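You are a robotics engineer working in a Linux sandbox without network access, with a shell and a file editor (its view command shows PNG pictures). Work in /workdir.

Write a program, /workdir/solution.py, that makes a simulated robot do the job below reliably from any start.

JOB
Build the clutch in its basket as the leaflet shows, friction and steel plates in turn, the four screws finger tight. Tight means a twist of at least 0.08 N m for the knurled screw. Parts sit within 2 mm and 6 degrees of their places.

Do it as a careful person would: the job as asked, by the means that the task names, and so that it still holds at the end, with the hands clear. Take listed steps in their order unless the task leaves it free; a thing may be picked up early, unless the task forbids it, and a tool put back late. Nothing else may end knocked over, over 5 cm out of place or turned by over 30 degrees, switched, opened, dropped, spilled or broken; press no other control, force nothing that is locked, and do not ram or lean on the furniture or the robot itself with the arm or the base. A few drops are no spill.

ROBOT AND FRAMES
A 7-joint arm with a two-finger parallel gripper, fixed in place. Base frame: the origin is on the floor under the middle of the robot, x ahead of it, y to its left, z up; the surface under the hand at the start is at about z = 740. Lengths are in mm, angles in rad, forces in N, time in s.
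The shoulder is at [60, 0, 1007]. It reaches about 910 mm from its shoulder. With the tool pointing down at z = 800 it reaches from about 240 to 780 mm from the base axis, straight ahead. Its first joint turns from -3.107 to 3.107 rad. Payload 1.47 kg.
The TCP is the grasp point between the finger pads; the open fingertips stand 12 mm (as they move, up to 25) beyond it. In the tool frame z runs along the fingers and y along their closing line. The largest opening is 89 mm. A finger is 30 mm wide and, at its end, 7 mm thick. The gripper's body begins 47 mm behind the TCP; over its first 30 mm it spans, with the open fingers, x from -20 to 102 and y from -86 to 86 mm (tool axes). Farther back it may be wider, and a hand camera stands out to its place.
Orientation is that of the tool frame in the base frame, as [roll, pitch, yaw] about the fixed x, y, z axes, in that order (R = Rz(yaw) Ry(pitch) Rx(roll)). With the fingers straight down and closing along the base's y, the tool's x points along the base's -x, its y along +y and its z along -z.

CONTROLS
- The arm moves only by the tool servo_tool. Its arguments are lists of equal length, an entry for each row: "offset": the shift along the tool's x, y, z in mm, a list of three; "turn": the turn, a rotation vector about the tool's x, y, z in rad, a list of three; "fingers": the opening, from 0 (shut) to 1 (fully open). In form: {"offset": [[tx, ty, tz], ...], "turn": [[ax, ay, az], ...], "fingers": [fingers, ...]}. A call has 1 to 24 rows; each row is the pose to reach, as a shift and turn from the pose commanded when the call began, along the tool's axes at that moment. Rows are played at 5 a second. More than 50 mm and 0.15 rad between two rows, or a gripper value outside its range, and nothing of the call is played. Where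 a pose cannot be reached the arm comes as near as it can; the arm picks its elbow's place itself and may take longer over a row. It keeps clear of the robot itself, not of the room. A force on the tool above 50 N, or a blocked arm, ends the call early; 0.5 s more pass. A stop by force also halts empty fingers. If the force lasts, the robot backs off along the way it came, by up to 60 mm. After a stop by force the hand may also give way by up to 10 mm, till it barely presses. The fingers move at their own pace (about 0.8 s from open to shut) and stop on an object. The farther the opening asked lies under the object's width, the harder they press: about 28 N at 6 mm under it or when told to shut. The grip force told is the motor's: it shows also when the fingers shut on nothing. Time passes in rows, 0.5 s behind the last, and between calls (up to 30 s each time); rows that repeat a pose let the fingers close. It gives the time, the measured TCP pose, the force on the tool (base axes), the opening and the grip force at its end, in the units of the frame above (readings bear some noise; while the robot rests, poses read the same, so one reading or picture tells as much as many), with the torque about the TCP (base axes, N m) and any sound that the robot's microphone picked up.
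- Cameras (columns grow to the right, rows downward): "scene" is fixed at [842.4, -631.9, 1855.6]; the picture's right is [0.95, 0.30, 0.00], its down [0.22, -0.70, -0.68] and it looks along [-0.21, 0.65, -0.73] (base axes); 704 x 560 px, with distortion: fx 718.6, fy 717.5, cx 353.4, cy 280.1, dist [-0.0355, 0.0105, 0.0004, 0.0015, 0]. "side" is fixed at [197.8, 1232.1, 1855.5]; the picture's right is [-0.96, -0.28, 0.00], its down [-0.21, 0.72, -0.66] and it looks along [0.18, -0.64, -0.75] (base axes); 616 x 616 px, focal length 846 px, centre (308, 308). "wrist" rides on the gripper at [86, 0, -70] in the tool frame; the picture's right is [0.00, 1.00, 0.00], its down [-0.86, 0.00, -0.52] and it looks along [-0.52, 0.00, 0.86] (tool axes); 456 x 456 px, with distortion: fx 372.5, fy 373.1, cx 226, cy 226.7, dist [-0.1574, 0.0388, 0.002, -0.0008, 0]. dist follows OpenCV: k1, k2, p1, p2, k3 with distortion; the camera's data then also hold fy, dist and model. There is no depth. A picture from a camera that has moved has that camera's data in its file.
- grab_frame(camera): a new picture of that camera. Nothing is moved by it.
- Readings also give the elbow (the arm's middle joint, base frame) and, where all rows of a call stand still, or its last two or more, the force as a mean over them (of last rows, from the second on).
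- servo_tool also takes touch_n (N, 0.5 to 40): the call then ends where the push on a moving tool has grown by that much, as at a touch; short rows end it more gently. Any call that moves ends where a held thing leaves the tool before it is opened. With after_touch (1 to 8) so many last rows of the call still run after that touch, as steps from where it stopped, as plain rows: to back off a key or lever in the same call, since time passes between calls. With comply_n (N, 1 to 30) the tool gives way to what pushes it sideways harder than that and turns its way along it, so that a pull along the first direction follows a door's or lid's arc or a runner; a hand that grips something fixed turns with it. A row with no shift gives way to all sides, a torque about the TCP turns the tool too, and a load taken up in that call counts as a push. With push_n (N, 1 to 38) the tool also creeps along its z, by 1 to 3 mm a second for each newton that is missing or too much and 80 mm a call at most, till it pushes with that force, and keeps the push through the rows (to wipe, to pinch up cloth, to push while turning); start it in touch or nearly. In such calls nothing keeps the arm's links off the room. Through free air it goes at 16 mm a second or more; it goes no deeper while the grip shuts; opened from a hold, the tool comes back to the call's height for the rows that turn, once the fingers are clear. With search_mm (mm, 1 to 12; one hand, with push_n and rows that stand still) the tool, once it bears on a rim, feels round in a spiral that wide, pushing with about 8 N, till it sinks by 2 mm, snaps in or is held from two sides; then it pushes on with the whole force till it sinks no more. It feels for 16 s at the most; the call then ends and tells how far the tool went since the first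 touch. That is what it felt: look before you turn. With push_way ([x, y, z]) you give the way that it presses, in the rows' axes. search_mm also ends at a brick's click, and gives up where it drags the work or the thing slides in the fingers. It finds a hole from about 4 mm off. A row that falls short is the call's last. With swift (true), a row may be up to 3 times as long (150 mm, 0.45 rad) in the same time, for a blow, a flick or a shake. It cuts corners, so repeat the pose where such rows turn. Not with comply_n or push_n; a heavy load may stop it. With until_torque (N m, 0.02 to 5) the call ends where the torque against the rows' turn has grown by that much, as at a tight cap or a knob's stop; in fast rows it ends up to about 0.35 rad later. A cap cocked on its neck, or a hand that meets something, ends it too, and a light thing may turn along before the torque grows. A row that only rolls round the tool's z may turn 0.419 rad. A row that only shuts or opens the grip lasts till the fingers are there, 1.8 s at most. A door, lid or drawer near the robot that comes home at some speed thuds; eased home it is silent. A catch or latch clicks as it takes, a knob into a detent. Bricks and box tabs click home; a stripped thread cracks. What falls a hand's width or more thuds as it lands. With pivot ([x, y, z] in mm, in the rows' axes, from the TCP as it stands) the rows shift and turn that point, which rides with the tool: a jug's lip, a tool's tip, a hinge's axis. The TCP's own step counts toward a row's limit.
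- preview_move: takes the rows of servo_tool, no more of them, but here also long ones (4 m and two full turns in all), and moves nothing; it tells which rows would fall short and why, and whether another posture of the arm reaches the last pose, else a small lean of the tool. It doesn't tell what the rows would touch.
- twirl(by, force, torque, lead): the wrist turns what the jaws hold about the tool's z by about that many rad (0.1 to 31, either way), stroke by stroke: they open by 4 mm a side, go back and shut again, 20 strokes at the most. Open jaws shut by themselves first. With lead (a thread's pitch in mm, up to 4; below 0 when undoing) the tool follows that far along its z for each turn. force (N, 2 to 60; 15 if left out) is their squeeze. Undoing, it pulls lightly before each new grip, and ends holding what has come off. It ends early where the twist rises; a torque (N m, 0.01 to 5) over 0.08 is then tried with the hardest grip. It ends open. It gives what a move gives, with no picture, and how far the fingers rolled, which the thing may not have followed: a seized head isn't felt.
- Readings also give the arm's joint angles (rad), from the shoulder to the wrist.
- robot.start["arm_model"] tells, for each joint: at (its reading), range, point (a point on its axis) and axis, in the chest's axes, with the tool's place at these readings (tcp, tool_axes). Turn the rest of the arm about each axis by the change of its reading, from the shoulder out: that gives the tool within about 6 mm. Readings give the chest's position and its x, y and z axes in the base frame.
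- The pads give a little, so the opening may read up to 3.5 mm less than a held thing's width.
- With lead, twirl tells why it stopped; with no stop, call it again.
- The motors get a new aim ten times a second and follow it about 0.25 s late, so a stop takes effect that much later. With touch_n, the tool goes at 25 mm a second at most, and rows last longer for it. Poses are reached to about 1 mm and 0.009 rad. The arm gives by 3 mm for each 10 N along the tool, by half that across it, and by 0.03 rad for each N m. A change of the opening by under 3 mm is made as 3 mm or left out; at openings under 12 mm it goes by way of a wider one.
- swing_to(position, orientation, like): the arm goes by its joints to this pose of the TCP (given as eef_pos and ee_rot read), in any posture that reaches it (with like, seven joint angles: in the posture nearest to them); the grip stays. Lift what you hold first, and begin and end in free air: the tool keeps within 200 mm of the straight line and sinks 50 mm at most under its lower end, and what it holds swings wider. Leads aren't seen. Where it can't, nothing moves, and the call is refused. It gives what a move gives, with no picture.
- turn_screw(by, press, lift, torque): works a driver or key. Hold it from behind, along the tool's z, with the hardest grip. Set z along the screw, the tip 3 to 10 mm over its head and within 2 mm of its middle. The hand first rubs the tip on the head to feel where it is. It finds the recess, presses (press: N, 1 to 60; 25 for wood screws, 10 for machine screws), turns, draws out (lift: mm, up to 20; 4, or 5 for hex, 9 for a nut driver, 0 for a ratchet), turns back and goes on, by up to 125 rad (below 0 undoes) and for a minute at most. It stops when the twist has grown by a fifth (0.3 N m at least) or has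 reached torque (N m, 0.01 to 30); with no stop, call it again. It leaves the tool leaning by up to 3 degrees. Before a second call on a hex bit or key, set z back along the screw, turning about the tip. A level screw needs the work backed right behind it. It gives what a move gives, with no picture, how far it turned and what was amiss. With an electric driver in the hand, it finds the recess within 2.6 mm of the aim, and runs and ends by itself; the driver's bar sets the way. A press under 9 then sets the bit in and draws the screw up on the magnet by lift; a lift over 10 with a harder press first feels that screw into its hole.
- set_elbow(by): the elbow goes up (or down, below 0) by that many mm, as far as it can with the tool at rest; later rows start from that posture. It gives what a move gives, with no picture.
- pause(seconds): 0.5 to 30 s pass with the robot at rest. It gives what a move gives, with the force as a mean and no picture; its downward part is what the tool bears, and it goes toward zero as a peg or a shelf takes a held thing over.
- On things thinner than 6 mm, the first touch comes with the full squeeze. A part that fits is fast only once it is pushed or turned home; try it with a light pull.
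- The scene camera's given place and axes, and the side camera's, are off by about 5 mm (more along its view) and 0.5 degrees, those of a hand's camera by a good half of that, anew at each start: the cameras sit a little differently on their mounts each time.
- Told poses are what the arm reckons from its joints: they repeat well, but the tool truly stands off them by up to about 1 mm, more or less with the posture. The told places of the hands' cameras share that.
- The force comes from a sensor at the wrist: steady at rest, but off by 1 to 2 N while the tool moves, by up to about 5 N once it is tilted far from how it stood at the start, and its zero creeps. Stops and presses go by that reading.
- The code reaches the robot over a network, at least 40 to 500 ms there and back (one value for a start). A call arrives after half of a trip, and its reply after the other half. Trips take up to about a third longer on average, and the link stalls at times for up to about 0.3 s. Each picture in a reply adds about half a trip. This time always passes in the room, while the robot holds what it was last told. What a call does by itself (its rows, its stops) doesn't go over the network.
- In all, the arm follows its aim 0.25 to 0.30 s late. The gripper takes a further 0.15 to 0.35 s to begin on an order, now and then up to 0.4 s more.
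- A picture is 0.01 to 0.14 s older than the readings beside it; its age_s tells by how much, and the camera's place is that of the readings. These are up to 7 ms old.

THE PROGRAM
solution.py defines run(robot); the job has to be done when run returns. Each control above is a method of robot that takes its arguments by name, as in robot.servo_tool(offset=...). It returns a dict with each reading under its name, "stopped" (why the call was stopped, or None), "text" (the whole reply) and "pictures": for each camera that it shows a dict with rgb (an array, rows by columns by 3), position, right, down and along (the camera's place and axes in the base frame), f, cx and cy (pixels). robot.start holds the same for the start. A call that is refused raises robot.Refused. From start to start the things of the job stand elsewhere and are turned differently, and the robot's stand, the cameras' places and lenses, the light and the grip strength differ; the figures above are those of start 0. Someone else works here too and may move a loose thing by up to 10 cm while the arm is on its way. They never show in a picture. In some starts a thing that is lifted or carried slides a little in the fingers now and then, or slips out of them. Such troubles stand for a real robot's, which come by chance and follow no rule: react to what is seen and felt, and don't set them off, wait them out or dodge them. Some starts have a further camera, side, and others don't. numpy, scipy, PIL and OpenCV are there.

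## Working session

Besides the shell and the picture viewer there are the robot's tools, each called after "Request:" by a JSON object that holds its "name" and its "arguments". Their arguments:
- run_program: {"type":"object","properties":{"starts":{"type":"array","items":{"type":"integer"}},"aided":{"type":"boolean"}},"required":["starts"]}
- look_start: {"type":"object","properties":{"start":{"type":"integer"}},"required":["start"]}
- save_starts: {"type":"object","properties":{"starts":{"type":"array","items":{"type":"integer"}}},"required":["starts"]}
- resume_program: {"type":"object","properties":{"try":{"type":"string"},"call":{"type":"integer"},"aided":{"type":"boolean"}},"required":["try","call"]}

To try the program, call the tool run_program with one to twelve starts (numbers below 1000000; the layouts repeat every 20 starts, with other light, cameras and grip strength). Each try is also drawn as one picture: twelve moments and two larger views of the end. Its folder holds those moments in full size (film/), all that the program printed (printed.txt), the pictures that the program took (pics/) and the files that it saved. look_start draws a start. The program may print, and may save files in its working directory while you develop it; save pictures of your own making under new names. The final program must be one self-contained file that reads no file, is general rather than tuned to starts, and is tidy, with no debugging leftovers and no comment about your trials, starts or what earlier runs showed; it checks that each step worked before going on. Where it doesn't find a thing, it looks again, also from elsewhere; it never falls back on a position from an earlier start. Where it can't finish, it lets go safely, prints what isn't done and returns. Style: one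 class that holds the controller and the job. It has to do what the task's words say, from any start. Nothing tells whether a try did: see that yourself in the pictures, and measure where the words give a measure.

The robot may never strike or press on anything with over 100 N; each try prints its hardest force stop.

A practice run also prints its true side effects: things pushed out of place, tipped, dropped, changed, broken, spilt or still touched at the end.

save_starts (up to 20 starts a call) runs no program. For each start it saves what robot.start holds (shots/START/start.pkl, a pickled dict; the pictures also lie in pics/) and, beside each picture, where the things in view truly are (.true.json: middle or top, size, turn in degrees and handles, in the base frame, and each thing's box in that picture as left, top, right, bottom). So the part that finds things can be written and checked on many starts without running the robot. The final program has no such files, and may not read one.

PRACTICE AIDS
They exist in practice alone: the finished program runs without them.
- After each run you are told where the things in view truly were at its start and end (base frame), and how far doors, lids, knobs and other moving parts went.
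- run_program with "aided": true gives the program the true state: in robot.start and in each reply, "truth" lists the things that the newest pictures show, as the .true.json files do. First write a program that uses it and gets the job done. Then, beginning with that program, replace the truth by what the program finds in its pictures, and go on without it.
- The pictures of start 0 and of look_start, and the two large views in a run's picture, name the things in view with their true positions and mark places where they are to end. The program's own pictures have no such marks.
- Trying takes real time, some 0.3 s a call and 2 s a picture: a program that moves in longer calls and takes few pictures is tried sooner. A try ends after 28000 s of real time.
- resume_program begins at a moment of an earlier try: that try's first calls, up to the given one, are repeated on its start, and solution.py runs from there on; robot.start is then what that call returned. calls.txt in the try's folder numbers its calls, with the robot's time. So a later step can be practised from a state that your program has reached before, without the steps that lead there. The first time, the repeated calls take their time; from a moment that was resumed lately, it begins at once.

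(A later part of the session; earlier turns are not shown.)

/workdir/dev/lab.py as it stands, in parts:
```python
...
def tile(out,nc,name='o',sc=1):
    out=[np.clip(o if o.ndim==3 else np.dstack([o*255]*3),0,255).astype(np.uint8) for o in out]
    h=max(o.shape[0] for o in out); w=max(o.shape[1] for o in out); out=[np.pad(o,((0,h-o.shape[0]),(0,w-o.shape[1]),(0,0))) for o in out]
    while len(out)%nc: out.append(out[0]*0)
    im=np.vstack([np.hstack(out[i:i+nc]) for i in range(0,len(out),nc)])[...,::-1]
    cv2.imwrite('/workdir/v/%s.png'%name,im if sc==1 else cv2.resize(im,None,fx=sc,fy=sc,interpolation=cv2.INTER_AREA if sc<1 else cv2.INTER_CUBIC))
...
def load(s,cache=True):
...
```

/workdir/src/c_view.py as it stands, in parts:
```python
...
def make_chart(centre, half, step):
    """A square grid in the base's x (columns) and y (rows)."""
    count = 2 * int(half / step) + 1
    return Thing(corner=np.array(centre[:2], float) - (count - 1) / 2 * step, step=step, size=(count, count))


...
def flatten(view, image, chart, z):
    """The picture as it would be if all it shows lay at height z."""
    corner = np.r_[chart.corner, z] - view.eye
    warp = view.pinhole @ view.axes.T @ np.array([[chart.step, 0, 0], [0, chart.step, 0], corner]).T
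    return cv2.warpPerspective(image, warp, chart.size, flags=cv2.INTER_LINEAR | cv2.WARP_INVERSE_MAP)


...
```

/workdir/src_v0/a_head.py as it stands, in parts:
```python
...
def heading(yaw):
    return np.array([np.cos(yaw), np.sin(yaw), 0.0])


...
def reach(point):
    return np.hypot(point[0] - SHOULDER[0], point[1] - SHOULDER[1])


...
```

```bash
cd /workdir; cat src/h_plan.py; cat dev/ctl.py dev/e2.py dev/lab.py
```

```text
# ---------------------------------------------------------------- obstacles
# A solid is a set of points; it stands for the column under them, up to the highest.

MARGINS = (0, 1, 2, 4, 7)
HEADROOM = np.array([0.7, 1.1, 1.5, 2.0])
COMFORT = np.array([0.0, 0.6, 0.9, 1.0])


def drum(radius, z, x=0.0, y=0.0):
    return arc(radius, z, 12 + int(radius))[:, :3] + [x, y, 0]


def slab(half_x, half_y, z, x=0.0, y=0.0):
    return np.array([(x + i * half_x, y + j * half_y, z) for i in (-1, 1) for j in (-1, 1)], float)


def posed(solids, thing):
    return [points @ thing.axes.T + thing.place for points in solids]


def basket_solids(basket):
    wall = [arc(r, 76.5, 3, a, rad(7.5))[:, :3] for a in rad(np.arange(0, 360, 5)) for r in (58.4, 62.2)]
    return posed([slab(75, 75, 10), drum(68.5, 40), drum(59, 45), drum(10.1, 65)]
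                 + [drum(6.5, 15, x, y) for x in (-63, 63) for y in (-63, 63)]
                 + [np.vstack(pair) for pair in zip(wall[::2], wall[1::2])], basket)


def block_solids(block):
    if block.height == 6:
        extras = [slab(60, 3.8, 16, x, y + side) for x in (-78, 78) for y in (-73, 73) for side in (-27.5, 27.5)]
    elif block.height == 8:
        extras = [drum(5.2, 20, x) for x in (-129, -79, -29, 21)] + [slab(3, 23, 17, x) for x in (83, 107)]
    else:
        extras = [drum(8, 27, 126), drum(5, 33, 126)]
    return posed([slab(*block.half, block.height)] + extras, block)


def leaflet_solids(leaflet, table):
    steps = [slab(30, 225, 12 + 1.9 * back, back + 15) for back in range(0, 150, 10)]
    return posed(steps, Thing(place=np.r_[leaflet.place, table], axes=about_z(leaflet.yaw)))


def part_solids(part):
    if part.name in ROD:
        return posed([np.vstack([drum(radius, low), drum(radius, high)])
                      for low, high, radius in ROD[part.name].drums], part)
    if part.name not in FLAT:
        return [drum(16, 20) + part.place]
    posts = [(x, y) for x in (-19.1, 19.1) for y in (-19.1, 19.1)]
    shapes = {"hub": [drum(56.1, 4), drum(45.6, 24.5)] + [drum(4.8, 42, *post) for post in posts],
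              "pressure plate": [np.vstack([drum(56.3, 20), drum(36, 0)]), drum(11.8, 30)]}
    kind = FLAT[part.name]
    return posed(shapes.get(part.name, [np.vstack([drum(kind.radius, z) for z in (0, kind.height)])]), part)


def make_terrain(centre, table, solids):
    """Heights of all that stands on the table, widened by each of the margins."""
    chart = make_chart(centre, 640, 1.0)
    heights = np.full(chart.size, table, np.float32)
    for points in sorted(solids, key=lambda points: points[:, 2].max()):
        hull = cv2.convexHull(np.rint(8 * chart_cells(chart, points)).astype(np.int32))
        cv2.fillConvexPoly(heights, hull, float(points[:, 2].max()), shift=3)
    return Thing(chart=chart, heights=np.array([grow(heights, margin) for margin in MARGINS]),
                 wide=cv2.dilate(heights, np.ones((33, 33))))


def finger_profile(gap):
    """The rim of a finger's face, as x and z in the tool frame."""
    tip, a = tip_length(gap), rad(np.arange(0, 91, 22.5))
    half = np.vstack([np.c_[np.arange(1, 12, 2), np.full(6, tip)],
                      np.c_[11.5 + 3.5 * np.sin(a), tip - 3.5 + 3.5 * np.cos(a)],
                      np.c_[np.full(15, 15), tip - np.arange(5.5, 42, 2.5)]])
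    return np.vstack([half[::-1] * [-1, 1], half])


def hand_points(*gaps):
    """Points on the hand for all openings between these: close ones on the fingers, sparse ones behind."""
    boxes = np.array([hand_boxes(gap) for gap in gaps])
    boxes = np.stack([boxes[..., ::2].min(0), boxes[..., 1::2].max(0)], -1)[::2]
    spaced = lambda low, high, step: np.linspace(low, high, int((high - low) / step) + 2)
    profile, groups = finger_profile(max(gaps, key=tip_length)), []
    for i, (x, y, z) in enumerate(np.vstack([boxes, [[(-50, 50), (0, 50), (-300, -150)]]])):
        step = 3 if i < 2 else 9 if i < len(boxes) else 16
        if i:
            profile = np.array([(a, b) for a in spaced(*x, step) for b in spaced(*z, step) if a in x or b == z[1]])
        groups.append([(a, side * b, c) for a, c in profile for b in spaced(*y, step) for side in (1, -1)])
    return Thing(close=np.vstack(groups[:2]), sparse=np.vstack(groups[2:]))


def sinking(heights, chart, points, places, axes):
    """For each pose, how far the lowest of the points lies under the heights."""
    world = points @ np.swapaxes(axes, 1, 2) + places[:, None]
    rows, columns = cell_of(chart, world)
    return (heights[..., rows, columns] - world[..., 2]).max(-1)


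def lift_needed(terrain, hand, places, axes):
    """For each margin and pose, how far the hand has to be raised to be clear."""
    close = sinking(terrain.heights[:-1], terrain.chart, hand.close, places, axes) + HEADROOM[:, None]
    return np.maximum(close, sinking(terrain.heights[-1], terrain.chart, hand.sparse, places, axes) + 5)


def in_sight(terrain, point, eye):
    ray = point + np.arange(3, 160, 2)[:, None] * unit(eye - point)
    return (terrain.heights[3][cell_of(terrain.chart, ray)] < ray[:, 2] + 3).all()


# ---------------------------------------------------------------- grips
# A grip is the tool's pose in the part's axes, with the openings: width, before, to hold, to let go.

def flat_grips(name):
    width, free, hold, release, tips, level, offsets = {
        "washer": (37.8, 47, 30, 45, (-2.5, 0.8), 2, [0]),
        "hub": (63.6, 73, 50, 71, (28,), 36, [45]),
        "friction plate": (None, -7, 5, -3, (-3,), 1.5, range(0, 45, 9)),
        "steel plate": (73.2, -7, 5, -3, (-3.2,), 1, [0]),
        "bearing": (23.8, 33, 16, 29, (-1.5, 0.8), 3, [0]),
        "pressure plate": (23.6, 34, 12, 29, (21.5,), 26, range(0, 90, 15))}[name]
    inside, grips = free < 0, []
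    for tilt in (0, 12, 24, 36, 48):
        for rank, tip in enumerate(tips):
            for offset in offsets:
                axes, gap = tool_axes(0, rad(tilt)), width or 75
                rim = np.insert(finger_profile(gap), 1, 0, axis=1) @ axes.T
                chord = rim[rim[:, 2] < rim[:, 2].min() + level - tip + 0.5, 0]
                gap = width or 2 * np.sqrt(46.1 ** 2 - (np.ptp(chord) / 2) ** 2) - 14
                rim = np.insert(finger_profile(gap + 2 * inside), 1, 0, axis=1) @ axes.T
                place = np.array([-(chord.min() + chord.max()) / 2, 0, tip - rim[:, 2].min()])
                grips.append(Thing(place=about_z(rad(offset)) @ place, axes=about_z(rad(offset)) @ axes,
                                   width=gap, free=free + inside * gap, hold=hold + inside * gap,
                                   release=release + inside * gap, inside=inside,
                                   merit=-tilt / 60 - rank))
    return grips


def pad_depth(points, gap):
    """How far points (x and z in the tool frame) lie within the face of a finger."""
    x, z = abs(points[..., 0]) - 11.5, points[..., 1] - tip_length(gap) + 3.5
    return 3.5 - np.hypot(np.maximum(x, 0), np.maximum(z, 0)) - np.minimum(np.maximum(x, z), 0)


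def rod_grips(name):
    drums, grips = ROD[name].drums, []
    x, z = (g.ravel() for g in np.meshgrid(np.arange(-14, 14.1, 2), np.arange(-12, 16, 1.5)))
    for low, high, radius in drums[{"spring": [0], "screw": [0, 1], "pin": [2]}[name]]:
        width = 2 * radius
        middles = np.c_[x, tip_length(width) + z]
        for tilt in rad(np.arange(-180, 180, 10)):
            along, across = np.array([np.sin(tilt), -np.cos(tilt)]), np.array([np.cos(tilt), np.sin(tilt)])
            span = np.arange(low + 0.25, high, 0.5) - (low + high) / 2
            depth = pad_depth(middles[:, None] + span[:, None] * along, width)
            contact = 0.5 * ramp(depth, 0, 3.5 if radius > 3 else 2).sum(1)
            room = np.full(len(middles), 3.0)
            for other in drums[drums[:, 2] > radius]:
                face = np.array([(s - (low + high) / 2) * along + r * across for s in np.linspace(*other[:2], 5)
                                 for r in np.linspace(-other[2], other[2], 9)])
                room = np.minimum(room, -pad_depth(middles[:, None] + face, width).max(1))
            enough = min(9, 0.75 * (high - low)) if radius > 3 else 5
            merits = 3 * np.minimum(contact / enough - 1, 0) + 0.4 * (room - 3) - 0.01 * abs(x)
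            for i in np.flatnonzero((contact > 0.5 * enough) & (room > 0.8) & (contact < 2.1 * enough)):
                axes = tool_axes(0, tilt)
                grips.append(Thing(place=(low + high) / 2 * UP - axes @ np.insert(middles[i], 1, 0), axes=axes,
                                   width=width, free=max(width + 7, 13), hold=max(width - 8, 0),
                                   release=max(width + 5, 13), inside=False, merit=merits[i]))
    return grips


def like_poses(part):
    """The axes in which a part would look the same."""
    fold = (FLAT[part.name].fold if part.name in FLAT else 0) or 24
    turns = np.array([about_z(2 * np.pi * k / fold) for k in range(fold)])
    if part.name == "spring":
        turns = np.vstack([turns, turns * [1, -1, -1]])
    return part.axes @ turns


def best_pose(arm, terrain, hand, grip, place, poses, slack, hint):
    """The best way to bring a grip to a part in one of these poses, at most slack above it; or None."""
    axes = poses @ grip.axes
    places = place + poses @ grip.place
    usable = (abs(axes[:, 2, 1]) < 0.2) & (axes[:, 2, 2] < 0.05) & (axes[:, 2, 0] > -0.65)
    if not usable.any():
        return None
    axes, places, poses = axes[usable], places[usable], poses[usable]
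    lifts = np.maximum(lift_needed(terrain, hand, places, axes), 0)
    yaws = wrap(np.arctan2(axes[:, 0, 1], -axes[:, 1, 1]) - bearing(place))
    tilts = np.arctan2(axes[:, 2, 0], -axes[:, 2, 2])
    merits = COMFORT[:, None] - 0.03 * lifts - 0.04 * abs(yaws) - 0.15 * np.maximum(-tilts, tilts - 0.6).clip(0)
    merits[lifts > slack] = -np.inf
    for i in np.argsort(-merits.max(0)):
        if merits[:, i].max() <= hint:
            break
        key = (*np.round(np.r_[yaws[i], tilts[i]], 1), *np.round(place / 10))
        lift = lifts[merits[:, i].argmax(), i]
        if key not in arm.unreached and all(posture(arm, places[i] + up * UP, axes[i]) is not None for up in (0, 60)):
            return Thing(place=places[i], axes=axes[i], pose=poses[i], lift=lift, merit=merits[:, i].max())
        arm.unreached.add(key)
    return None


def plan_move(arm, terrain, part, grips, goals):
    """The best grip that takes a part from where it is to one of the goals; or None."""
    best, hands, poses = Thing(merit=-np.inf, grip=None), {}, like_poses(part)
    arm.unreached = set()
    for grip in sorted(grips, key=lambda grip: -grip.merit):
        spare = best.merit - grip.merit
        if spare > 1.85:
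            break
        if grip.width not in hands:
            hands[grip.width] = hand_points(grip.width, grip.free), hand_points(grip.width, grip.release)
        pick = best_pose(arm, terrain, hands[grip.width][0], grip, part.place, poses, 0, spare - 1)
        for goal in goals if pick else []:
            put = best_pose(arm, terrain, hands[grip.width][1], grip, goal.place, goal.poses, goal.slack,
                            best.merit - grip.merit - pick.merit + goal.cost)
            if put:
                best = Thing(merit=grip.merit + pick.merit + put.merit - goal.cost, grip=grip, pick=pick, put=put,
                             goal=goal)
    return best if best.grip else None
import pickle,time
np.set_printoptions(precision=2,suppress=True,linewidth=170)
class Ctl:
    def __init__(self, robot):
        self.robot = robot; self.arm=arm_from(robot.start) if "arm_model" in robot.start else arm_from(START0); self.bias=np.zeros(3); self.note(robot.start); self.opening=self.gap/FULL_GAP; self.log=[]
    def note(self, reply):
        self.reply = reply
        self.told = np.array(reply['eef_pos'], float)
        self.p = self.told + self.bias
        self.axes = Rotation.from_euler('xyz', reply['ee_rot']).as_matrix()
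        self.gap = reply['finger_gap']; self.joints=np.array(reply['joint angles'],float)
        return reply
    def say(s,tag):
        o=s.reply; print(tag,'p',s.p.round(1),'yt',np.degrees(yaw_and_tilt(s.axes)).round(1),'F',o['wrist_force'],'T',o['ft_torque'],'gap',o['finger_gap'],o['grasp_force'],(o['stopped'] or '')[:200],[l[:200] for l in o['text'].split('\n') if l.split(':')[0] not in ('clock','eef_pos','ee_rot','wrist_force','ft_torque','finger_gap','grasp_force','joint angles','elbow','chest position','chest axes','mean force') and not l.startswith(('joints allow','stop'))])
    def play(self, poses, **options):
        while poses:
            count=24 if len(poses)<=24 and all(np.linalg.norm(turn_between(self.axes,a))<2.6 for _,a in poses) else 16
            rows, poses = poses[:count], poses[count:]
            self.note(self.robot.servo_tool(offset=[(self.axes.T@(p-self.p)).tolist() for p,_ in rows],
                turn=[turn_between(self.axes,a).tolist() for _,a in rows], fingers=[float(self.opening)]*len(rows), **options))
            self.log.append((self.p,self.axes,self.joints))
            if self.reply['stopped']: return False
        return True
    def line(self,p,axes=None,step=40,settle=1,**options):
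        axes=self.axes if axes is None else axes; p=np.array(p,float); w=turn_between(self.axes,axes)
        n=int(max(1,np.ceil(np.linalg.norm(p-self.p)/step),np.ceil(np.linalg.norm(w)/.12)))
        return self.play([(self.p+(p-self.p)*f,self.axes@turned(w*f)) for f in np.arange(1,n+1)/n]+[(p,axes)]*settle,**options)
    def polar(self,p,yaw,tilt): return np.array([bearing(p),reach(p),p[2],wrap(yaw-bearing(p)),tilt])
    def travel(self,p,yaw,tilt,safe=920,settle=1):
        a=self.polar(self.p,*yaw_and_tilt(self.axes)); b=self.polar(p,yaw,tilt)
        if abs(a[3])>2.6 and a[3]*self.joints[6]>0: a[3]-=np.sign(a[3])*2*np.pi
        a1,b1=a.copy(),b.copy(); a1[2]=max(a[2],safe); b1[2]=max(b[2],safe); way=[a,a1]
        if abs(a[3]-b[3])>.35:
            for w in (a1,b1):
                w=w.copy(); w[1]=min(w[1],660); w[4]=np.clip(w[4],-.2,.55); way.append(w)
        way+=[b1,b]; poses=[]
        for u,v in zip(way,way[1:]):
            d=v-u; n=int(np.ceil(max(np.linalg.norm([d[0]*max(u[1],v[1]),d[1],d[2]])/42,np.hypot(d[0]+d[3],d[4])/.125)-1e-3))
            for f in np.arange(1,n+1)/max(n,1):
                w=u+d*f; poses.append((SHOULDER*[1,1,0]+w[1]*heading(w[0])+w[2]*UP,tool_axes(w[0]+w[3],w[4])))
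        ok=self.play(poses+[(np.array(p,float),tool_axes(yaw,tilt))]*settle)
        if np.linalg.norm(self.p-p)>3: print('SHORT',np.round(p),self.p,self.joints)
        return ok
    def grip(s,gap,n=1):
        s.opening=float(np.clip(gap/FULL_GAP,0,1)); return s.note(s.robot.servo_tool(offset=[[0,0,0]]*n,turn=[[0,0,0]]*n,fingers=[s.opening]*n))
    def still(s,n=2,**kw):
        return s.note(s.robot.servo_tool(offset=[[0,0,0]]*n,turn=[[0,0,0]]*n,fingers=[s.opening]*n,**kw))
    def pic(s,name,cam='wrist'):
        o=s.robot.grab_frame(camera=cam); P=o['pictures'][cam]
        pickle.dump(dict(P,truth=o.get('truth'),p=s.p,R=s.axes,gap=s.gap,q=s.joints),open(name+'.pkl','wb')); return o
    def swing(s,p,yaw,tilt):
        R=tool_axes(yaw,tilt); q=posture(s.arm,np.array(p,float),R)
        if q is None: print('NOIK',np.round(p),np.degrees([yaw,tilt])); return False
        t=s.reply['clock']
        s.note(s.robot.swing_to(position=(np.array(p)-s.bias).tolist(),orientation=Rotation.from_matrix(R).as_euler('xyz').tolist(),like=q.tolist()))
        if s.verbose: print('swing %.1fs'%(s.reply['clock']-t),'err',s.p-p,np.degrees(turn_between(R,s.axes)),'dq',s.joints-q,'q',q,s.reply['stopped'])
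        return True
    verbose=False
    def hop(s,p,yaw,tilt,safe=920):
        p=np.array(p,float)
        if s.p[2]<safe-5: s.line([s.p[0],s.p[1],safe],settle=0)
        ok=s.swing([p[0],p[1],max(p[2],safe)],yaw,tilt)
        if ok and p[2]<safe: s.line(p,tool_axes(yaw,tilt))
        return ok
START0={'arm_model': {'at': [1.43955, 0.06004, 0.01117, 1.60064, -0.00052, 1.48126, -1.69122], 'range': [[-3.05433, 3.05433], [-2.02458, 2.05949], [-3.05433, 3.05433], [-0.05236, 3.15905], [-3.05433, 3.05433], [-1.65806, 3.10669], [-3.05433, 3.05433]], 'point': [[60.0, 0.0, 0.0], [60.0, 0.0, 0.0], [62.3, 17.4, 292.5], [68.6, 69.4, 289.3], [110.3, 415.0, 335.8], [110.3, 415.0, 335.8], [119.4, 490.4, 238.7]], 'axis': [[0.0, 0.0, 1.0], [-0.9914, 0.1308, 0.0], [0.0078, 0.0594, 0.9982], [-0.9928, 0.1197, 0.0007], [0.1192, 0.9888, -0.0898], [-0.9928, 0.1197, 0.0002], [-0.0003, -0.0003, -1.0]], 'slides': [False, False, False, False, False, False, False], 'tcp': [119.3, 490.4, 88.9], 'tool_axes': [[-1.0, -0.0005, 0.0003], [-0.0005, 1.0, -0.0003], [-0.0003, -0.0003, -1.0]]}, 'chest position': [-0.1, -0.1, 1007.0]}
def held(x0,z0,gap): return np.array([x0,0,tip_length(gap)+z0])
def at(b,X,yaw,tilt,h,dz=0,**kw):
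    R=tool_axes(rad(yaw),rad(tilt)); return b.line(np.array(X,float)+dz*UP-R@h,R,**kw)
def hov(b,X,yaw,tilt,h,dz):
    R=tool_axes(rad(yaw),rad(tilt)); return b.hop(np.array(X,float)+dz*UP-R@h,rad(yaw),rad(tilt),safe=900)
def tru(b,name):
    o=b.pic(name); print('   ',name,[(t['name'][:1],t['centre'],t['yaw'],t['tilt']) for t in o['truth'] if t['name'] in('knurled screw','clutch spring') and np.linalg.norm(np.array(t['centre'])-b.p)<110])
def run(robot):
    b=Ctl(robot); T={}; t0=time.time(); pics={}
    def add(o):
        for t in o.get('truth') or []:
            for k in list(T):
                if k[0]==t['name'] and np.linalg.norm(np.array(k[1])-t['centre'])<6: del T[k]
            T[(t['name'],tuple(t['centre']))]=t
    def pic(name):
        o=robot.grab_frame(camera='wrist'); add(o); pics[name]=dict(o['pictures']['wrist'],gap=b.gap,told=b.told); return pics[name]
    add(robot.start)
    def above(name,X,z,yaw,tilt=rad(31.2)):
        if b.swing(np.array([X[0],X[1],z])-tool_axes(yaw,tilt)@CAMERA_AT,yaw,tilt): return pic(name)
    P=robot.start['pictures']['scene']; c=np.array(P['position']); a=np.array(P['along']); h=c+a*(740-c[2])/a[2]
    above('over',h+40*heading(bearing(h)),1290,bearing(h))
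    g=lambda n:[np.array(k[1]) for k in T if k[0]==n]
    w=g('thrust washer')[0]; A=rad(90 if w[0]<200 else 45); d=heading(A); l=heading(A+np.pi/2); B=w-8*d-127*l
    def hover(name,X,rel,up=125,tilt=0):
        for t in (tilt,tilt+.25,tilt+.5,tilt+.75):
            for r in (rel,rel*.6,rel*.3):
                yaw=bearing(X)+rad(r); p=X-tool_axes(yaw,t)[:,2]*up; p[2]=max(p[2],872)
                if posture(b.arm,p,tool_axes(yaw,t)) is not None: b.swing(p,yaw,t); return pic(name)
    Bc=np.array([B[0],B[1],790])
    for i,(rel,up,t) in enumerate([(0,120,.6),(-100,100,0),(0,130,0),(100,100,0)]): hover('cal%d'%i,Bc,rel,up,t)
    k=0; cand=[]
    for dep,lats in ((-150,(360,180,0,-180,-360)),(50,(-360,-180,0,180,360))):
        for la in lats:
            X=B+dep*d+la*l; P=above('grid%d'%k,X,1100,A); k+=1
            if P is None: continue
            im=P['rgb'].astype(float)+5; m=((im[...,0]-im[...,2])/(im[...,0]+im[...,2])>.5)&(im[...,1]/im[...,0]>.58)
            n,_,st,ce=cv2.connectedComponentsWithStats(m.astype(np.uint8))
            for s,u in zip(st[1:],ce[1:]):
                if 90<s[4]<400 and max(s[2:4])<24:
                    r=np.array(P['along'])+(u[0]-P['cx'])/P['f']*np.array(P['right'])+(u[1]-P['cy'])/P['f']*np.array(P['down']); X=np.array(P['position'])+r*(752-P['position'][2])/r[2]
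                    if np.linalg.norm(X-B)>130 and np.linalg.norm(X-w)>40 and reach(X)<680 and (X-B)@d<100: cand.append((np.linalg.norm(u-226),X))
    b.grip(40)
    for _,X in sorted(cand,key=lambda c:c[0])[:3]:
        hover('probe',X,0); p=b.p.copy(); b.line(p-45*UP); pic('probe'); b.line(p)
        if g('knurled screw'): break
    done=[]; sg=1
    small=('clutch spring','knurled screw','push pin')
    while True:
        todo=[k for k in T if k[0] in small and not any(np.linalg.norm(np.array(k[1])-x)<8 for _,x in done)]
        if not todo: break
        k=min(todo,key=lambda k:np.linalg.norm(np.array(k[1])-b.p)); X=np.array(k[1]); done.append((k[0],X))
        for j,(rel,t) in enumerate([(-110*sg,0),(0,0),(110*sg,0)]): hover('part%d_%d'%(len(done)-1,j),X,rel,125,t)
        sg=-sg
    b.grip(70); big=[]
    for k in sorted([k for k in T if k[0] not in small and 'rack' not in k[0]],key=lambda k:bearing(k[1])):
        X=np.array(k[1]); big.append((k[0],X)); hover('big%d_0'%(len(big)-1),X,0,135,0)
        if 'plate' not in k[0] or 'press' in k[0]: hover('big%d_1'%(len(big)-1),X,70,135,0)
    pickle.dump(dict(T=list(T.values()),B=B,A=A,small=done,big=big,pics=pics,start={k:v for k,v in robot.start.items() if k!='pictures'}),open('all.pkl','wb'))
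    print(len(done),[sum(k[0]==n for k in T) for n in('clutch spring','knurled screw')],b.reply['clock'],time.time()-t0)
import glob,pickle,time,sys,os
exec(''.join(open(f).read() for f in sorted(glob.glob('/workdir/src/*.py'))))
np.set_printoptions(precision=2,suppress=True,linewidth=170)
E0=np.array([0.4,1.95,1.21,-0.53,0.06,8.98])
def tile(out,nc,name='o',sc=1):
    out=[np.clip(o if o.ndim==3 else np.dstack([o*255]*3),0,255).astype(np.uint8) for o in out]
    h=max(o.shape[0] for o in out); w=max(o.shape[1] for o in out); out=[np.pad(o,((0,h-o.shape[0]),(0,w-o.shape[1]),(0,0))) for o in out]
    while len(out)%nc: out.append(out[0]*0)
    im=np.vstack([np.hstack(out[i:i+nc]) for i in range(0,len(out),nc)])[...,::-1]
    cv2.imwrite('/workdir/v/%s.png'%name,im if sc==1 else cv2.resize(im,None,fx=sc,fy=sc,interpolation=cv2.INTER_AREA if sc<1 else cv2.INTER_CUBIC))
def pk(f): return pickle.load(open(f,'rb'))
def crop(v,X,mm=60,px=180,im=None,pts=None,cols=None):
    im=v.rgb if im is None else im; u=project(v,X); s=px/(mm*v.pinhole[0,0]/((X-v.eye)@v.axes[:,2]))
    M=np.array([[s,0,px/2-s*u[0]],[0,s,px/2-s*u[1]]]); o=cv2.warpAffine(im.astype(np.float32),M,(px,px),flags=cv2.INTER_CUBIC)
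    o=np.clip(o if o.ndim==3 else np.dstack([o*255]*3),0,255).astype(np.uint8).copy()
    if pts is not None:
        for q in project(v,pts)@M[:,:2].T+M[:,2]: cv2.circle(o,(int(q[0]*8),int(q[1]*8)),5,(0,255,0),-1,cv2.LINE_AA,3)
    return o
def label(o,t): cv2.putText(o,t,(2,11),0,.4,(255,255,255),1,cv2.LINE_AA); return o
def pfit(views,mod,x,ks=(3,2,2,1.5,1.5),quiet=False):
    names=list(x); v=np.array([x[k] for k in names],float); v0=v.copy()
    for k in ks:
        hits=[edge_hits(c,mod(Thing(**dict(zip(names,v)))),k) for c in views]
        res=lambda v:np.r_[edge_misses(views,mod(Thing(**dict(zip(names,v)))),hits),(v-v0)*.03]
        v=least_squares(res,v,loss='cauchy',f_scale=.4,max_nfev=8).x
    x=dict(zip(names,v)); r=res(v)
    if not quiet: print({k:round(float(a),2) for k,a in x.items()},'med',np.median(np.abs(r[r!=0])).round(2))
    return Thing(**x)
def old(f): P=pk('/workdir/runs/'+f+'.pkl'); return make_view(P,P.get('gap',88.8),E0)
def load(s,cache=True):
    f=sorted(glob.glob(f'/workdir/runs/*_start{s}/all.pkl'))[-1]; D=Thing(**pk(f)); mk=lambda k,m:make_view(D.pics[k],D.pics[k]['gap'],m)
    if cache and os.path.exists(f+'.cal'): D.basket,D.mount,D.q,D.grey=pk(f+'.cal')
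    else:
        o=mk('over',np.zeros(6)); D.grey=table_grey(o); paint(o,D.grey)
        D.basket,D.mount,D.q=calibrate([mk(k,np.zeros(6)) for k in D.pics if k.startswith('cal')],spot_basket(o,740)[0]); pickle.dump((D.basket,D.mount,D.q,D.grey),open(f+'.cal','wb'))
    class L(dict):
        def __missing__(s,k): v=mk(k,D.mount); paint(v,D.grey); s[k]=v; return v
    D.v=L(); D.grid=[D.v[k] for k in D.pics if k.startswith('grid')]; D.table=D.basket[2]
    return D

def rodcrop(v,r,mm=56,px=150):
    e,w,_,_=rod_in_view(ROD[r.name],v,r.place[None],r.axis[None]); o=crop(v,r.place,mm,px,im=np.sqrt(v.rgb/255)*270)
    u=project(v,r.place); s=px/(mm*v.pinhole[0,0]/((r.place-v.eye)@v.axes[:,2]))
    for q in (project(v,e[0,w[0]>.05,:3])-u)*s+px/2: cv2.circle(o,(int(q[0]*8),int(q[1]*8)),4,(0,255,0),-1,cv2.LINE_8,3)
    return o
def taxis(t):
    y,k=rad(t['yaw']-90),rad(t['tilt']); return np.sin(k)*heading(y)+np.cos(k)*UP
```

```bash
cd /workdir; cat dev/t2.py dev/t3.py dev/e7.py dev/e8.py dev/e9.py; ls runs; ls runs/020_start20 | head -20; ls /tmp/*.pkl
```

```text
exec(open('/workdir/dev/lab.py').read())
G={n:(flat_grips(n) if n in FLAT else rod_grips(n)) for n in list(FLAT)+list(ROD)}; print({n:len(g) for n,g in G.items()})
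h=hand_points(16,24); print(h.close.shape,h.sparse.shape)
for s in (20,21,22,23):
    D=load(s); arm=arm_from(D.start); B=Thing(place=D.basket[:3],axes=about_z(D.basket[3]))
    blocks=find_blocks(D.grid,B.place,D.A); L=find_leaflet(D.grid+[D.v['over']],B.place,D.A)
    ch=make_chart(D.basket[:2],560,1.25); ok=np.linalg.norm(chart_points(ch)-D.basket[:2],axis=2)>68
    parts=sum([find_flat(D.grid,n,ch,[D.table+k.foot],k.count) for n,k in FLAT.items()],[])
    t=time.time(); vs=[blank_out(v,sum([part_solids(p) for p in parts if p.name=='washer'],[])) for v in D.grid]
    C=spot_rods(vs,ch,D.table,'steel',ok); print(time.time()-t,[(c.place.round(0),round(c.match,2)) for c in C]); print([(c.place.round(0),round(c.match,2)) for c in spot_rods(vs,ch,D.table,'brass',ok)])
    for i,(n,X) in enumerate(D.small):
        vs=[D.v[k] for k in ['part%d_%d'%(i,j) for j in range(3)] if k in D.pics]
        c=min(C,key=lambda c:np.linalg.norm(c.place[:2]-X[:2])); r=fit_rod(vs,['spring','pin'],c.place,D.table); parts.append(r); print('  ',r.name,r.place-X-[0,0,D.table-740],r.axes[:,2],round(r.match,2))
    pickle.dump((B,blocks,L,parts),open(f'/tmp/w{s}.pkl','wb'))
exec(open('/workdir/dev/lab.py').read())
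def coil(S,view,hand=1,R=7.3,r=1.1,e=11.7,L=13.9,turns=7):
    t=np.arange(0,turns+.01,1/24); z=np.interp(t,[0,1,turns-1,turns],[-L,-e,e,L]); dz=np.gradient(z,2*np.pi*t)
    ax=unit(S[:,3:6]); u=unit(np.cross(ax,[.3,.1,1] if abs(ax[0,2])<.8 else [1,0,0])); w=np.cross(ax,u)*hand
    a=2*np.pi*t+S[:,6:7]; out=np.cos(a)[...,None]*u[:,None]+np.sin(a)[...,None]*w[:,None]; tan=-np.sin(a)[...,None]*u[:,None]+np.cos(a)[...,None]*w[:,None]
    P=S[:,None,:3]+R*out+z[:,None]*ax[:,None]; T=unit(R*tan+dz[:,None]*ax[:,None]); sight=unit(view.eye-P); n=np.cross(T,sight); ln=np.linalg.norm(n,axis=-1); n=unit(n)
    face=(out*sight).sum(-1)
    wt=np.maximum(ln,.6)*ramp(face,-.6,-.2)
    return np.concatenate([np.concatenate([P+s*r*n,T],-1) for s in (1,-1)],1),np.tile(wt,2),P
def sc(S,vs,**k):
    tot=0
    for v in vs:
        o,w,P=coil(S,v,**k); tot=tot+(agreement(v,o)*w).sum(1)/w.sum(1)
    return tot/len(vs)
out=[]
for s,i in ((20,2),(21,0),(22,2),(23,0),(23,1)):
    D=load(s); X=D.small[i][1]; T=min(D.T,key=lambda t:np.linalg.norm(t['centre']-X)); vs=[D.v['part%d_%d'%(i,j)] for j in range(3)]
    r=fit_rod(vs,['spring'],X+0.,D.table,(4,4,5)); 
    for hand in (1,-1):
        R=[]; t=time.time()
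        for rise in (-.3,0,.3):
          for ph in np.arange(4)*np.pi/2:
            a=unit(unit(r.axis*[1,1,0])+rise*UP)
            S=climb(lambda S:sc(S,vs,hand=hand),np.r_[r.place,a,ph],np.r_[.5,.5,.7,.04,.04,.1,.5],rounds=8,tries=40); R.append((sc(S[None],vs,hand=hand)[0],S))
        R.sort(key=lambda a:-a[0]); print(s,hand,taxis(T),time.time()-t)
        for q,S in R[:3]: print('    ',round(q,3),S[:3]-X-[0,0,D.table-740],unit(S[3:6]),round(np.degrees(np.arccos(abs(unit(S[3:6])@taxis(T)))),1),round(wrap(S[6]),2))
        if hand==1:
            for v in vs: o,w,P=coil(R[0][1][None],v); out.append(crop(v,X,44,300,np.sqrt(v.rgb/255)*330-50,pts=o[0,w[0]>.3,:3]))
tile(out,6)
def run(robot):
    b=Ctl(robot); b.bias=np.array([0.3,1.15,-0.5]); b.note(b.reply)
    C=np.array([587.0,362.0,0]); post=[C+26.95*heading(k*np.pi/2) for k in range(4)]
    P=post[0]+[0,0,837.5+25]; b.grip(22); az=bearing(P)
    def roll(by,dz,gap,step=.41,pre=0,**kw):
        n=int(np.ceil(abs(by)/step)); f=np.r_[np.zeros(pre),np.arange(1,n+1)/n]
        d=b.axes.T@(np.array([P[0],P[1],P[2]+dz])-b.p) if 0 else np.array([0,0,dz])
        t=time.time(); c=b.reply['clock']; y=yaw_and_tilt(b.axes)[0]
        b.note(robot.servo_tool(offset=[(d*k).tolist() for k in f],turn=[[0,0,by*k] for k in f],fingers=[gap/88.8]*len(f),**kw)); b.say('roll %.1f/%.1f'%(b.reply['clock']-c,time.time()-t)); print('    ',b.joints)
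    t=time.time(); b.swing(P+8*UP,az+2.75,0); print('swing',time.time()-t); b.line(P,touch_n=3,step=3); b.say('down')
    for i in range(8):
        try: roll(5.5,0.87 if i%2 else 0,11,pre=2,until_torque=.1)
        except robot.Refused as e: print('refused',e); roll(5.5,0,11,pre=2,until_torque=.1)
        if b.reply['stopped']: break
        roll(-5.5,0,22,pre=2); tru(b,'t%d'%i); 
        b.line(P,tool_axes(az+2.75,0),settle=0)
    b.still(3); b.say('rest'); tru(b,'u')
    for k in range(4):
        roll(.1,0,11,step=.05,pre=0)
    tru(b,'v')
def run(robot):
    b=Ctl(robot); b.bias=np.array([0.3,1.15,-0.5]); b.note(b.reply); t0=time.time()
    C=np.array([587.0,362.0,0]); post=[C+26.95*heading(k*np.pi/2) for k in range(4)]
    P=post[0]+[0,0,832+25]; b.grip(24); b.line(b.p+15*UP,settle=0)
    b.swing(P+20*UP,rad(15),0); b.line(P,touch_n=3,step=3); b.say('down'); b.grip(0,1); b.still(2); b.say('shut')
    for k in range(5):
        b.note(robot.servo_tool(offset=[[0,0,0]]*3,turn=[[0,0,.03]]*3,fingers=[0]*3)); print(k,np.degrees(yaw_and_tilt(b.axes)).round(1),b.reply['ft_torque'],b.reply['wrist_force'],b.gap,b.reply['stopped'],b.reply.get('sound')); tru(b,'k')
        if abs(b.reply['ft_torque'][2])>.22: break
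    b.grip(24); tru(b,'k'); b.line(b.p+40*UP); print(time.time()-t0)
    b.grip(30); S=[360,269,763]; h=held(0,0,17)
    hov(b,S,120,0,h,30); at(b,S,120,0,h,touch_n=4,step=3); b.grip(8,1); b.say('sp'); at(b,S,120,0,h,40); tru(b,'s1')
    P=post[2]+[1.3,0,830+23]; hov(b,P,0,0,h,4); tru(b,'s2'); at(b,P,0,0,h,-10,touch_n=4,step=3); b.say('sp down'); tru(b,'s3'); b.grip(26); b.line(b.p+40*UP); tru(b,'s4'); print(time.time()-t0)
    S=np.array([524,297,748])-5*heading(rad(49)); h=held(0,-5,17)
    hov(b,S,49,0,h,30); at(b,S,49,0,h,touch_n=4,step=3); b.say('sl0'); b.grip(8,1); b.say('sl'); at(b,S,49,0,h,40); tru(b,'l1')
    P=post[3]+[0,0,830+10]; hov(b,P,90,88,h,8); tru(b,'l2'); at(b,P,90,88,h,-6,touch_n=4,step=2); b.say('sl down'); tru(b,'l3'); b.grip(22); b.line(b.p+40*UP); tru(b,'l4'); print(time.time()-t0)
def run(robot):
    b=Ctl(robot); b.bias=np.array([0.3,1.15,-0.5]); b.note(b.reply); t0=time.time()
    C=np.array([587.0,362.0,0]); post=[C+26.95*heading(k*np.pi/2) for k in range(4)]
    P=post[0]+[0,0,832+25]
    def show(tag):
        o=b.reply; tr=[(t['centre'],t['yaw']) for t in b.pic('k')['truth'] if t['name'] in('knurled screw','clutch hub') and np.linalg.norm(np.array(t['centre'])-b.p)<70]
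        print(tag,np.degrees(yaw_and_tilt(b.axes)).round(1),b.p[2],o['ft_torque'],o['wrist_force'],b.gap,(o['stopped'] or '')[:150],o.get('sound'),tr)
    b.hop(P+15*UP,rad(25),0,safe=880); b.grip(24); b.line(P,touch_n=3,step=3); show('down')
    b.note(robot.twirl(by=.8,force=30,torque=.15,lead=1.0)); show('twirl'); print(b.reply['text'][-200:])
    for T in (.12,.16,.2,.25):
        b.grip(22); b.line(P,tool_axes(rad(25),0)); b.grip(0)
        b.note(robot.servo_tool(offset=[[0,0,0]]*9,turn=[[0,0,.1*(k+1)] for k in range(9)],fingers=[0]*9,until_torque=T)); show('T%.2f'%T)
    b.grip(24); show('end'); b.line(b.p+40*UP); print(time.time()-t0)
002_start0
003_start0
004_start0
006_start0
007_start0
008_start0
009_start0
010_start0
011_start0
012_start0
012_start1
013_start0
014_start0
015_start0
016_start0
017_start0
018_start0
019_start0
020_start20
020_start21
020_start22
020_start23
all.pkl
all.pkl.cal
calls.txt
film
film.png
pics
printed.txt
solution.py
/tmp/w20.pkl
/tmp/w21.pkl
/tmp/w22.pkl
/tmp/w23.pkl
```

View /workdir/start0/pics/000_scene.png

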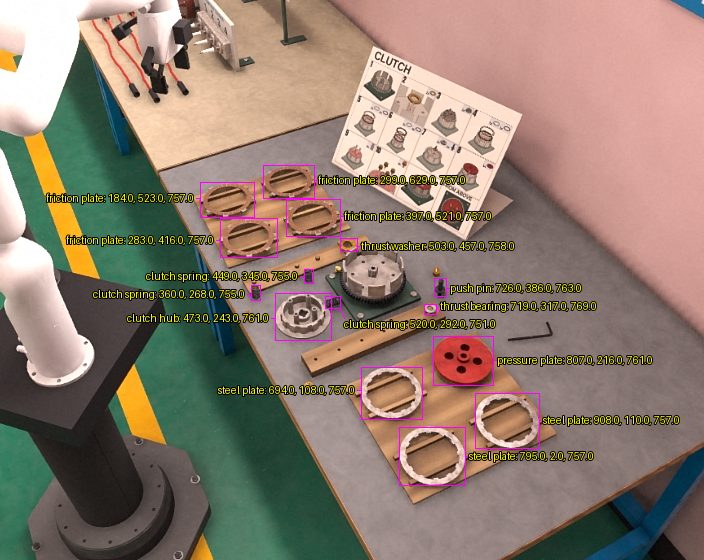

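```bash
cd /workdir; ls shots | tr '\n' ' '; cat > /tmp/q.py <<'E'
exec(open('/workdir/dev/lab.py').read())
for s in (20,21,22,23):
    D=load(s); print(s,'basket',D.basket, 'mount',D.mount, np.degrees(D.A))
    d=heading(D.A); l=heading(D.A+np.pi/2)
    for t in sorted(D.T,key=lambda t:t['name']):
        c=np.array(t['centre'])-D.basket[:3]*[1,1,0]
        print('   ',t['name'],np.round([c@d,c@l,c[2]]),t['yaw'],t['tilt'],round(reach(t['centre'])))
E
python3 /tmp/q.py; cat runs/020_start20/printed.txt | tail -30
```

```text
0 1 10 11 12 13 14 15 16 17 18 19 2 20 21 22 23 3 33 4 40 41 5 53 6 7 8 9 20 basket [587.87 360.12 738.05   0.78] mount [-6.2  -1.75  5.83 -4.8  -0.15  0.09] 45.0
    clutch hub [-164.   -2.  761.] -142.0 0 479
    clutch spring [-109.   88.  755.] 54.0 0 520
    clutch spring [ 34.  71. 765.] 96.0 0 664
    clutch spring [-96.  -0. 751.] 139.0 81 545
    clutch spring [-226.   96.  755.] 86.0 0 402
    friction plate [-170.  401.  757.] -25.0 0 537
    friction plate [-176.  255.  757.] -21.0 0 472
    friction plate [-14. 394. 757.] -17.0 0 673
    friction plate [-21. 249. 757.] -13.0 0 620
    pressure plate [  53. -257.  761.] -41.0 0 778
    push pin [116. -79. 763.] -107.0 0 770
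    steel plate [-103. -253.  757.] -46.0 0 643
    steel plate [-107. -400.  757.] -39.0 0 735
    steel plate [  50. -403.  757.] -32.0 0 855
    thrust bearing [  62. -123.  769.] -45.0 0 731
    thrust washer [  8. 129. 758.] -45.0 0 636
21 basket [551.07 254.25 739.46   0.79] mount [ 1.   -1.23 -0.8   5.84 -2.39 -4.29] 45.0
    clutch hub [-182.   -8.  761.] -54.0 0 387
    clutch spring [-106.   90.  755.] 151.0 0 428
    clutch spring [-207.   85.  749.] 39.0 90 331
    clutch spring [-47. -65. 765.] -99.0 0 534
    clutch spring [149.   9. 755.] 142.0 0 694
    friction plate [-187.  385.  757.] -22.0 0 403
    friction plate [-188.  238.  757.] -18.0 0 347
    friction plate [-31. 385. 757.] -14.0 0 541
    friction plate [-31. 238. 757.] -10.0 0 501
    pressure plate [  -0. -229.  761.] -40.0 0 659
    push pin [-258. -262.  763.] -59.0 0 507
    steel plate [-156. -231.  757.] -45.0 0 544
    steel plate [-155. -376.  757.] -38.0 0 658
    steel plate [   1. -375.  757.] -31.0 0 757
    thrust bearing [  32. -125.  769.] -46.0 0 631
    thrust washer [  9. 128. 758.] -45.0 0 537
22 basket [480.49 324.63 739.03   0.79] mount [-0.3   3.39  3.53 -2.56  3.65  2.83] 45.0
    clutch hub [-158.    3.  761.] -33.0 0 374
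    clutch spring [-267.  107.  755.] -159.0 0 262
    clutch spring [-137.   73.  748.] 41.0 90 390
    clutch spring [ 69. -35. 765.] -117.0 0 605
    clutch spring [-173.  110.  763.] -74.0 0 357
    friction plate [-178.  398.  757.] -19.0 0 480
    friction plate [-170.  252.  757.] -15.0 0 402
    friction plate [-23. 408. 757.] -11.0 0 608
    friction plate [-14. 262. 757.] -7.0 0 548
    pressure plate [ -33. -264.  761.] -41.0 0 595
    push pin [ 103. -107.  763.] -41.0 0 654
    steel plate [-188. -262.  757.] -46.0 0 473
    steel plate [-190. -409.  757.] -39.0 0 583
    steel plate [ -35. -410.  757.] -32.0 0 686
    thrust bearing [  38. -146.  769.] -41.0 0 604
    thrust washer [ 10. 128. 758.] -45.0 0 540
23 basket [587.47 361.49 739.12   0.79] mount [-5.46 -2.51  2.81 -2.26 -0.17 -8.18] 45.0
    clutch hub [-187.  -11.  761.] -171.0 0 460
    clutch spring [-108.   61.  749.] -87.0 90 523
    clutch spring [102.  -6. 755.] -159.0 0 741
    clutch spring [-175.  105.  763.] -12.0 0 454
    clutch spring [-16.  91. 753.] -150.0 71 614
    friction plate [-174.  380.  757.] -22.0 0 525
    friction plate [-171.  234.  757.] -18.0 0 472
    friction plate [-18. 382. 757.] -14.0 0 666
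    friction plate [-15. 236. 757.] -10.0 0 625
    pressure plate [ -22. -276.  761.] -35.0 0 723
    push pin [136. -60. 763.] 92.0 0 785
    steel plate [-177. -289.  757.] -40.0 0 607
    steel plate [-166. -434.  757.] -33.0 0 720
    steel plate [ -11. -421.  757.] -26.0 0 820
    thrust bearing [ 154. -138.  769.] -46.0 0 823
    thrust washer [  9. 128. 758.] -45.0 0 637
NOIK [851. 116. 996.] [45.  31.2]
5 [4, 0] 134.9 93.87047052383423
```

```bash
cd /workdir; cat > /tmp/q.py <<'E'
exec(open('/workdir/dev/lab.py').read())
out=[]
for s in (20,21,22,23):
    D=load(s); ch=make_chart(D.basket[:2]-60*heading(D.A)[:2],260,0.9)
    tot=sum(flatten(v,v.rgb*v.seen[...,None],ch,D.table+10) for v in D.grid); n=sum(flatten(v,v.seen,ch,D.table+10) for v in D.grid)
    out.append(D.v['grid2'].rgb); out.append(D.v['grid7'].rgb)
tile(out,4,sc=.8)
E
python3 /tmp/q.py
```

```text
(no output)
```

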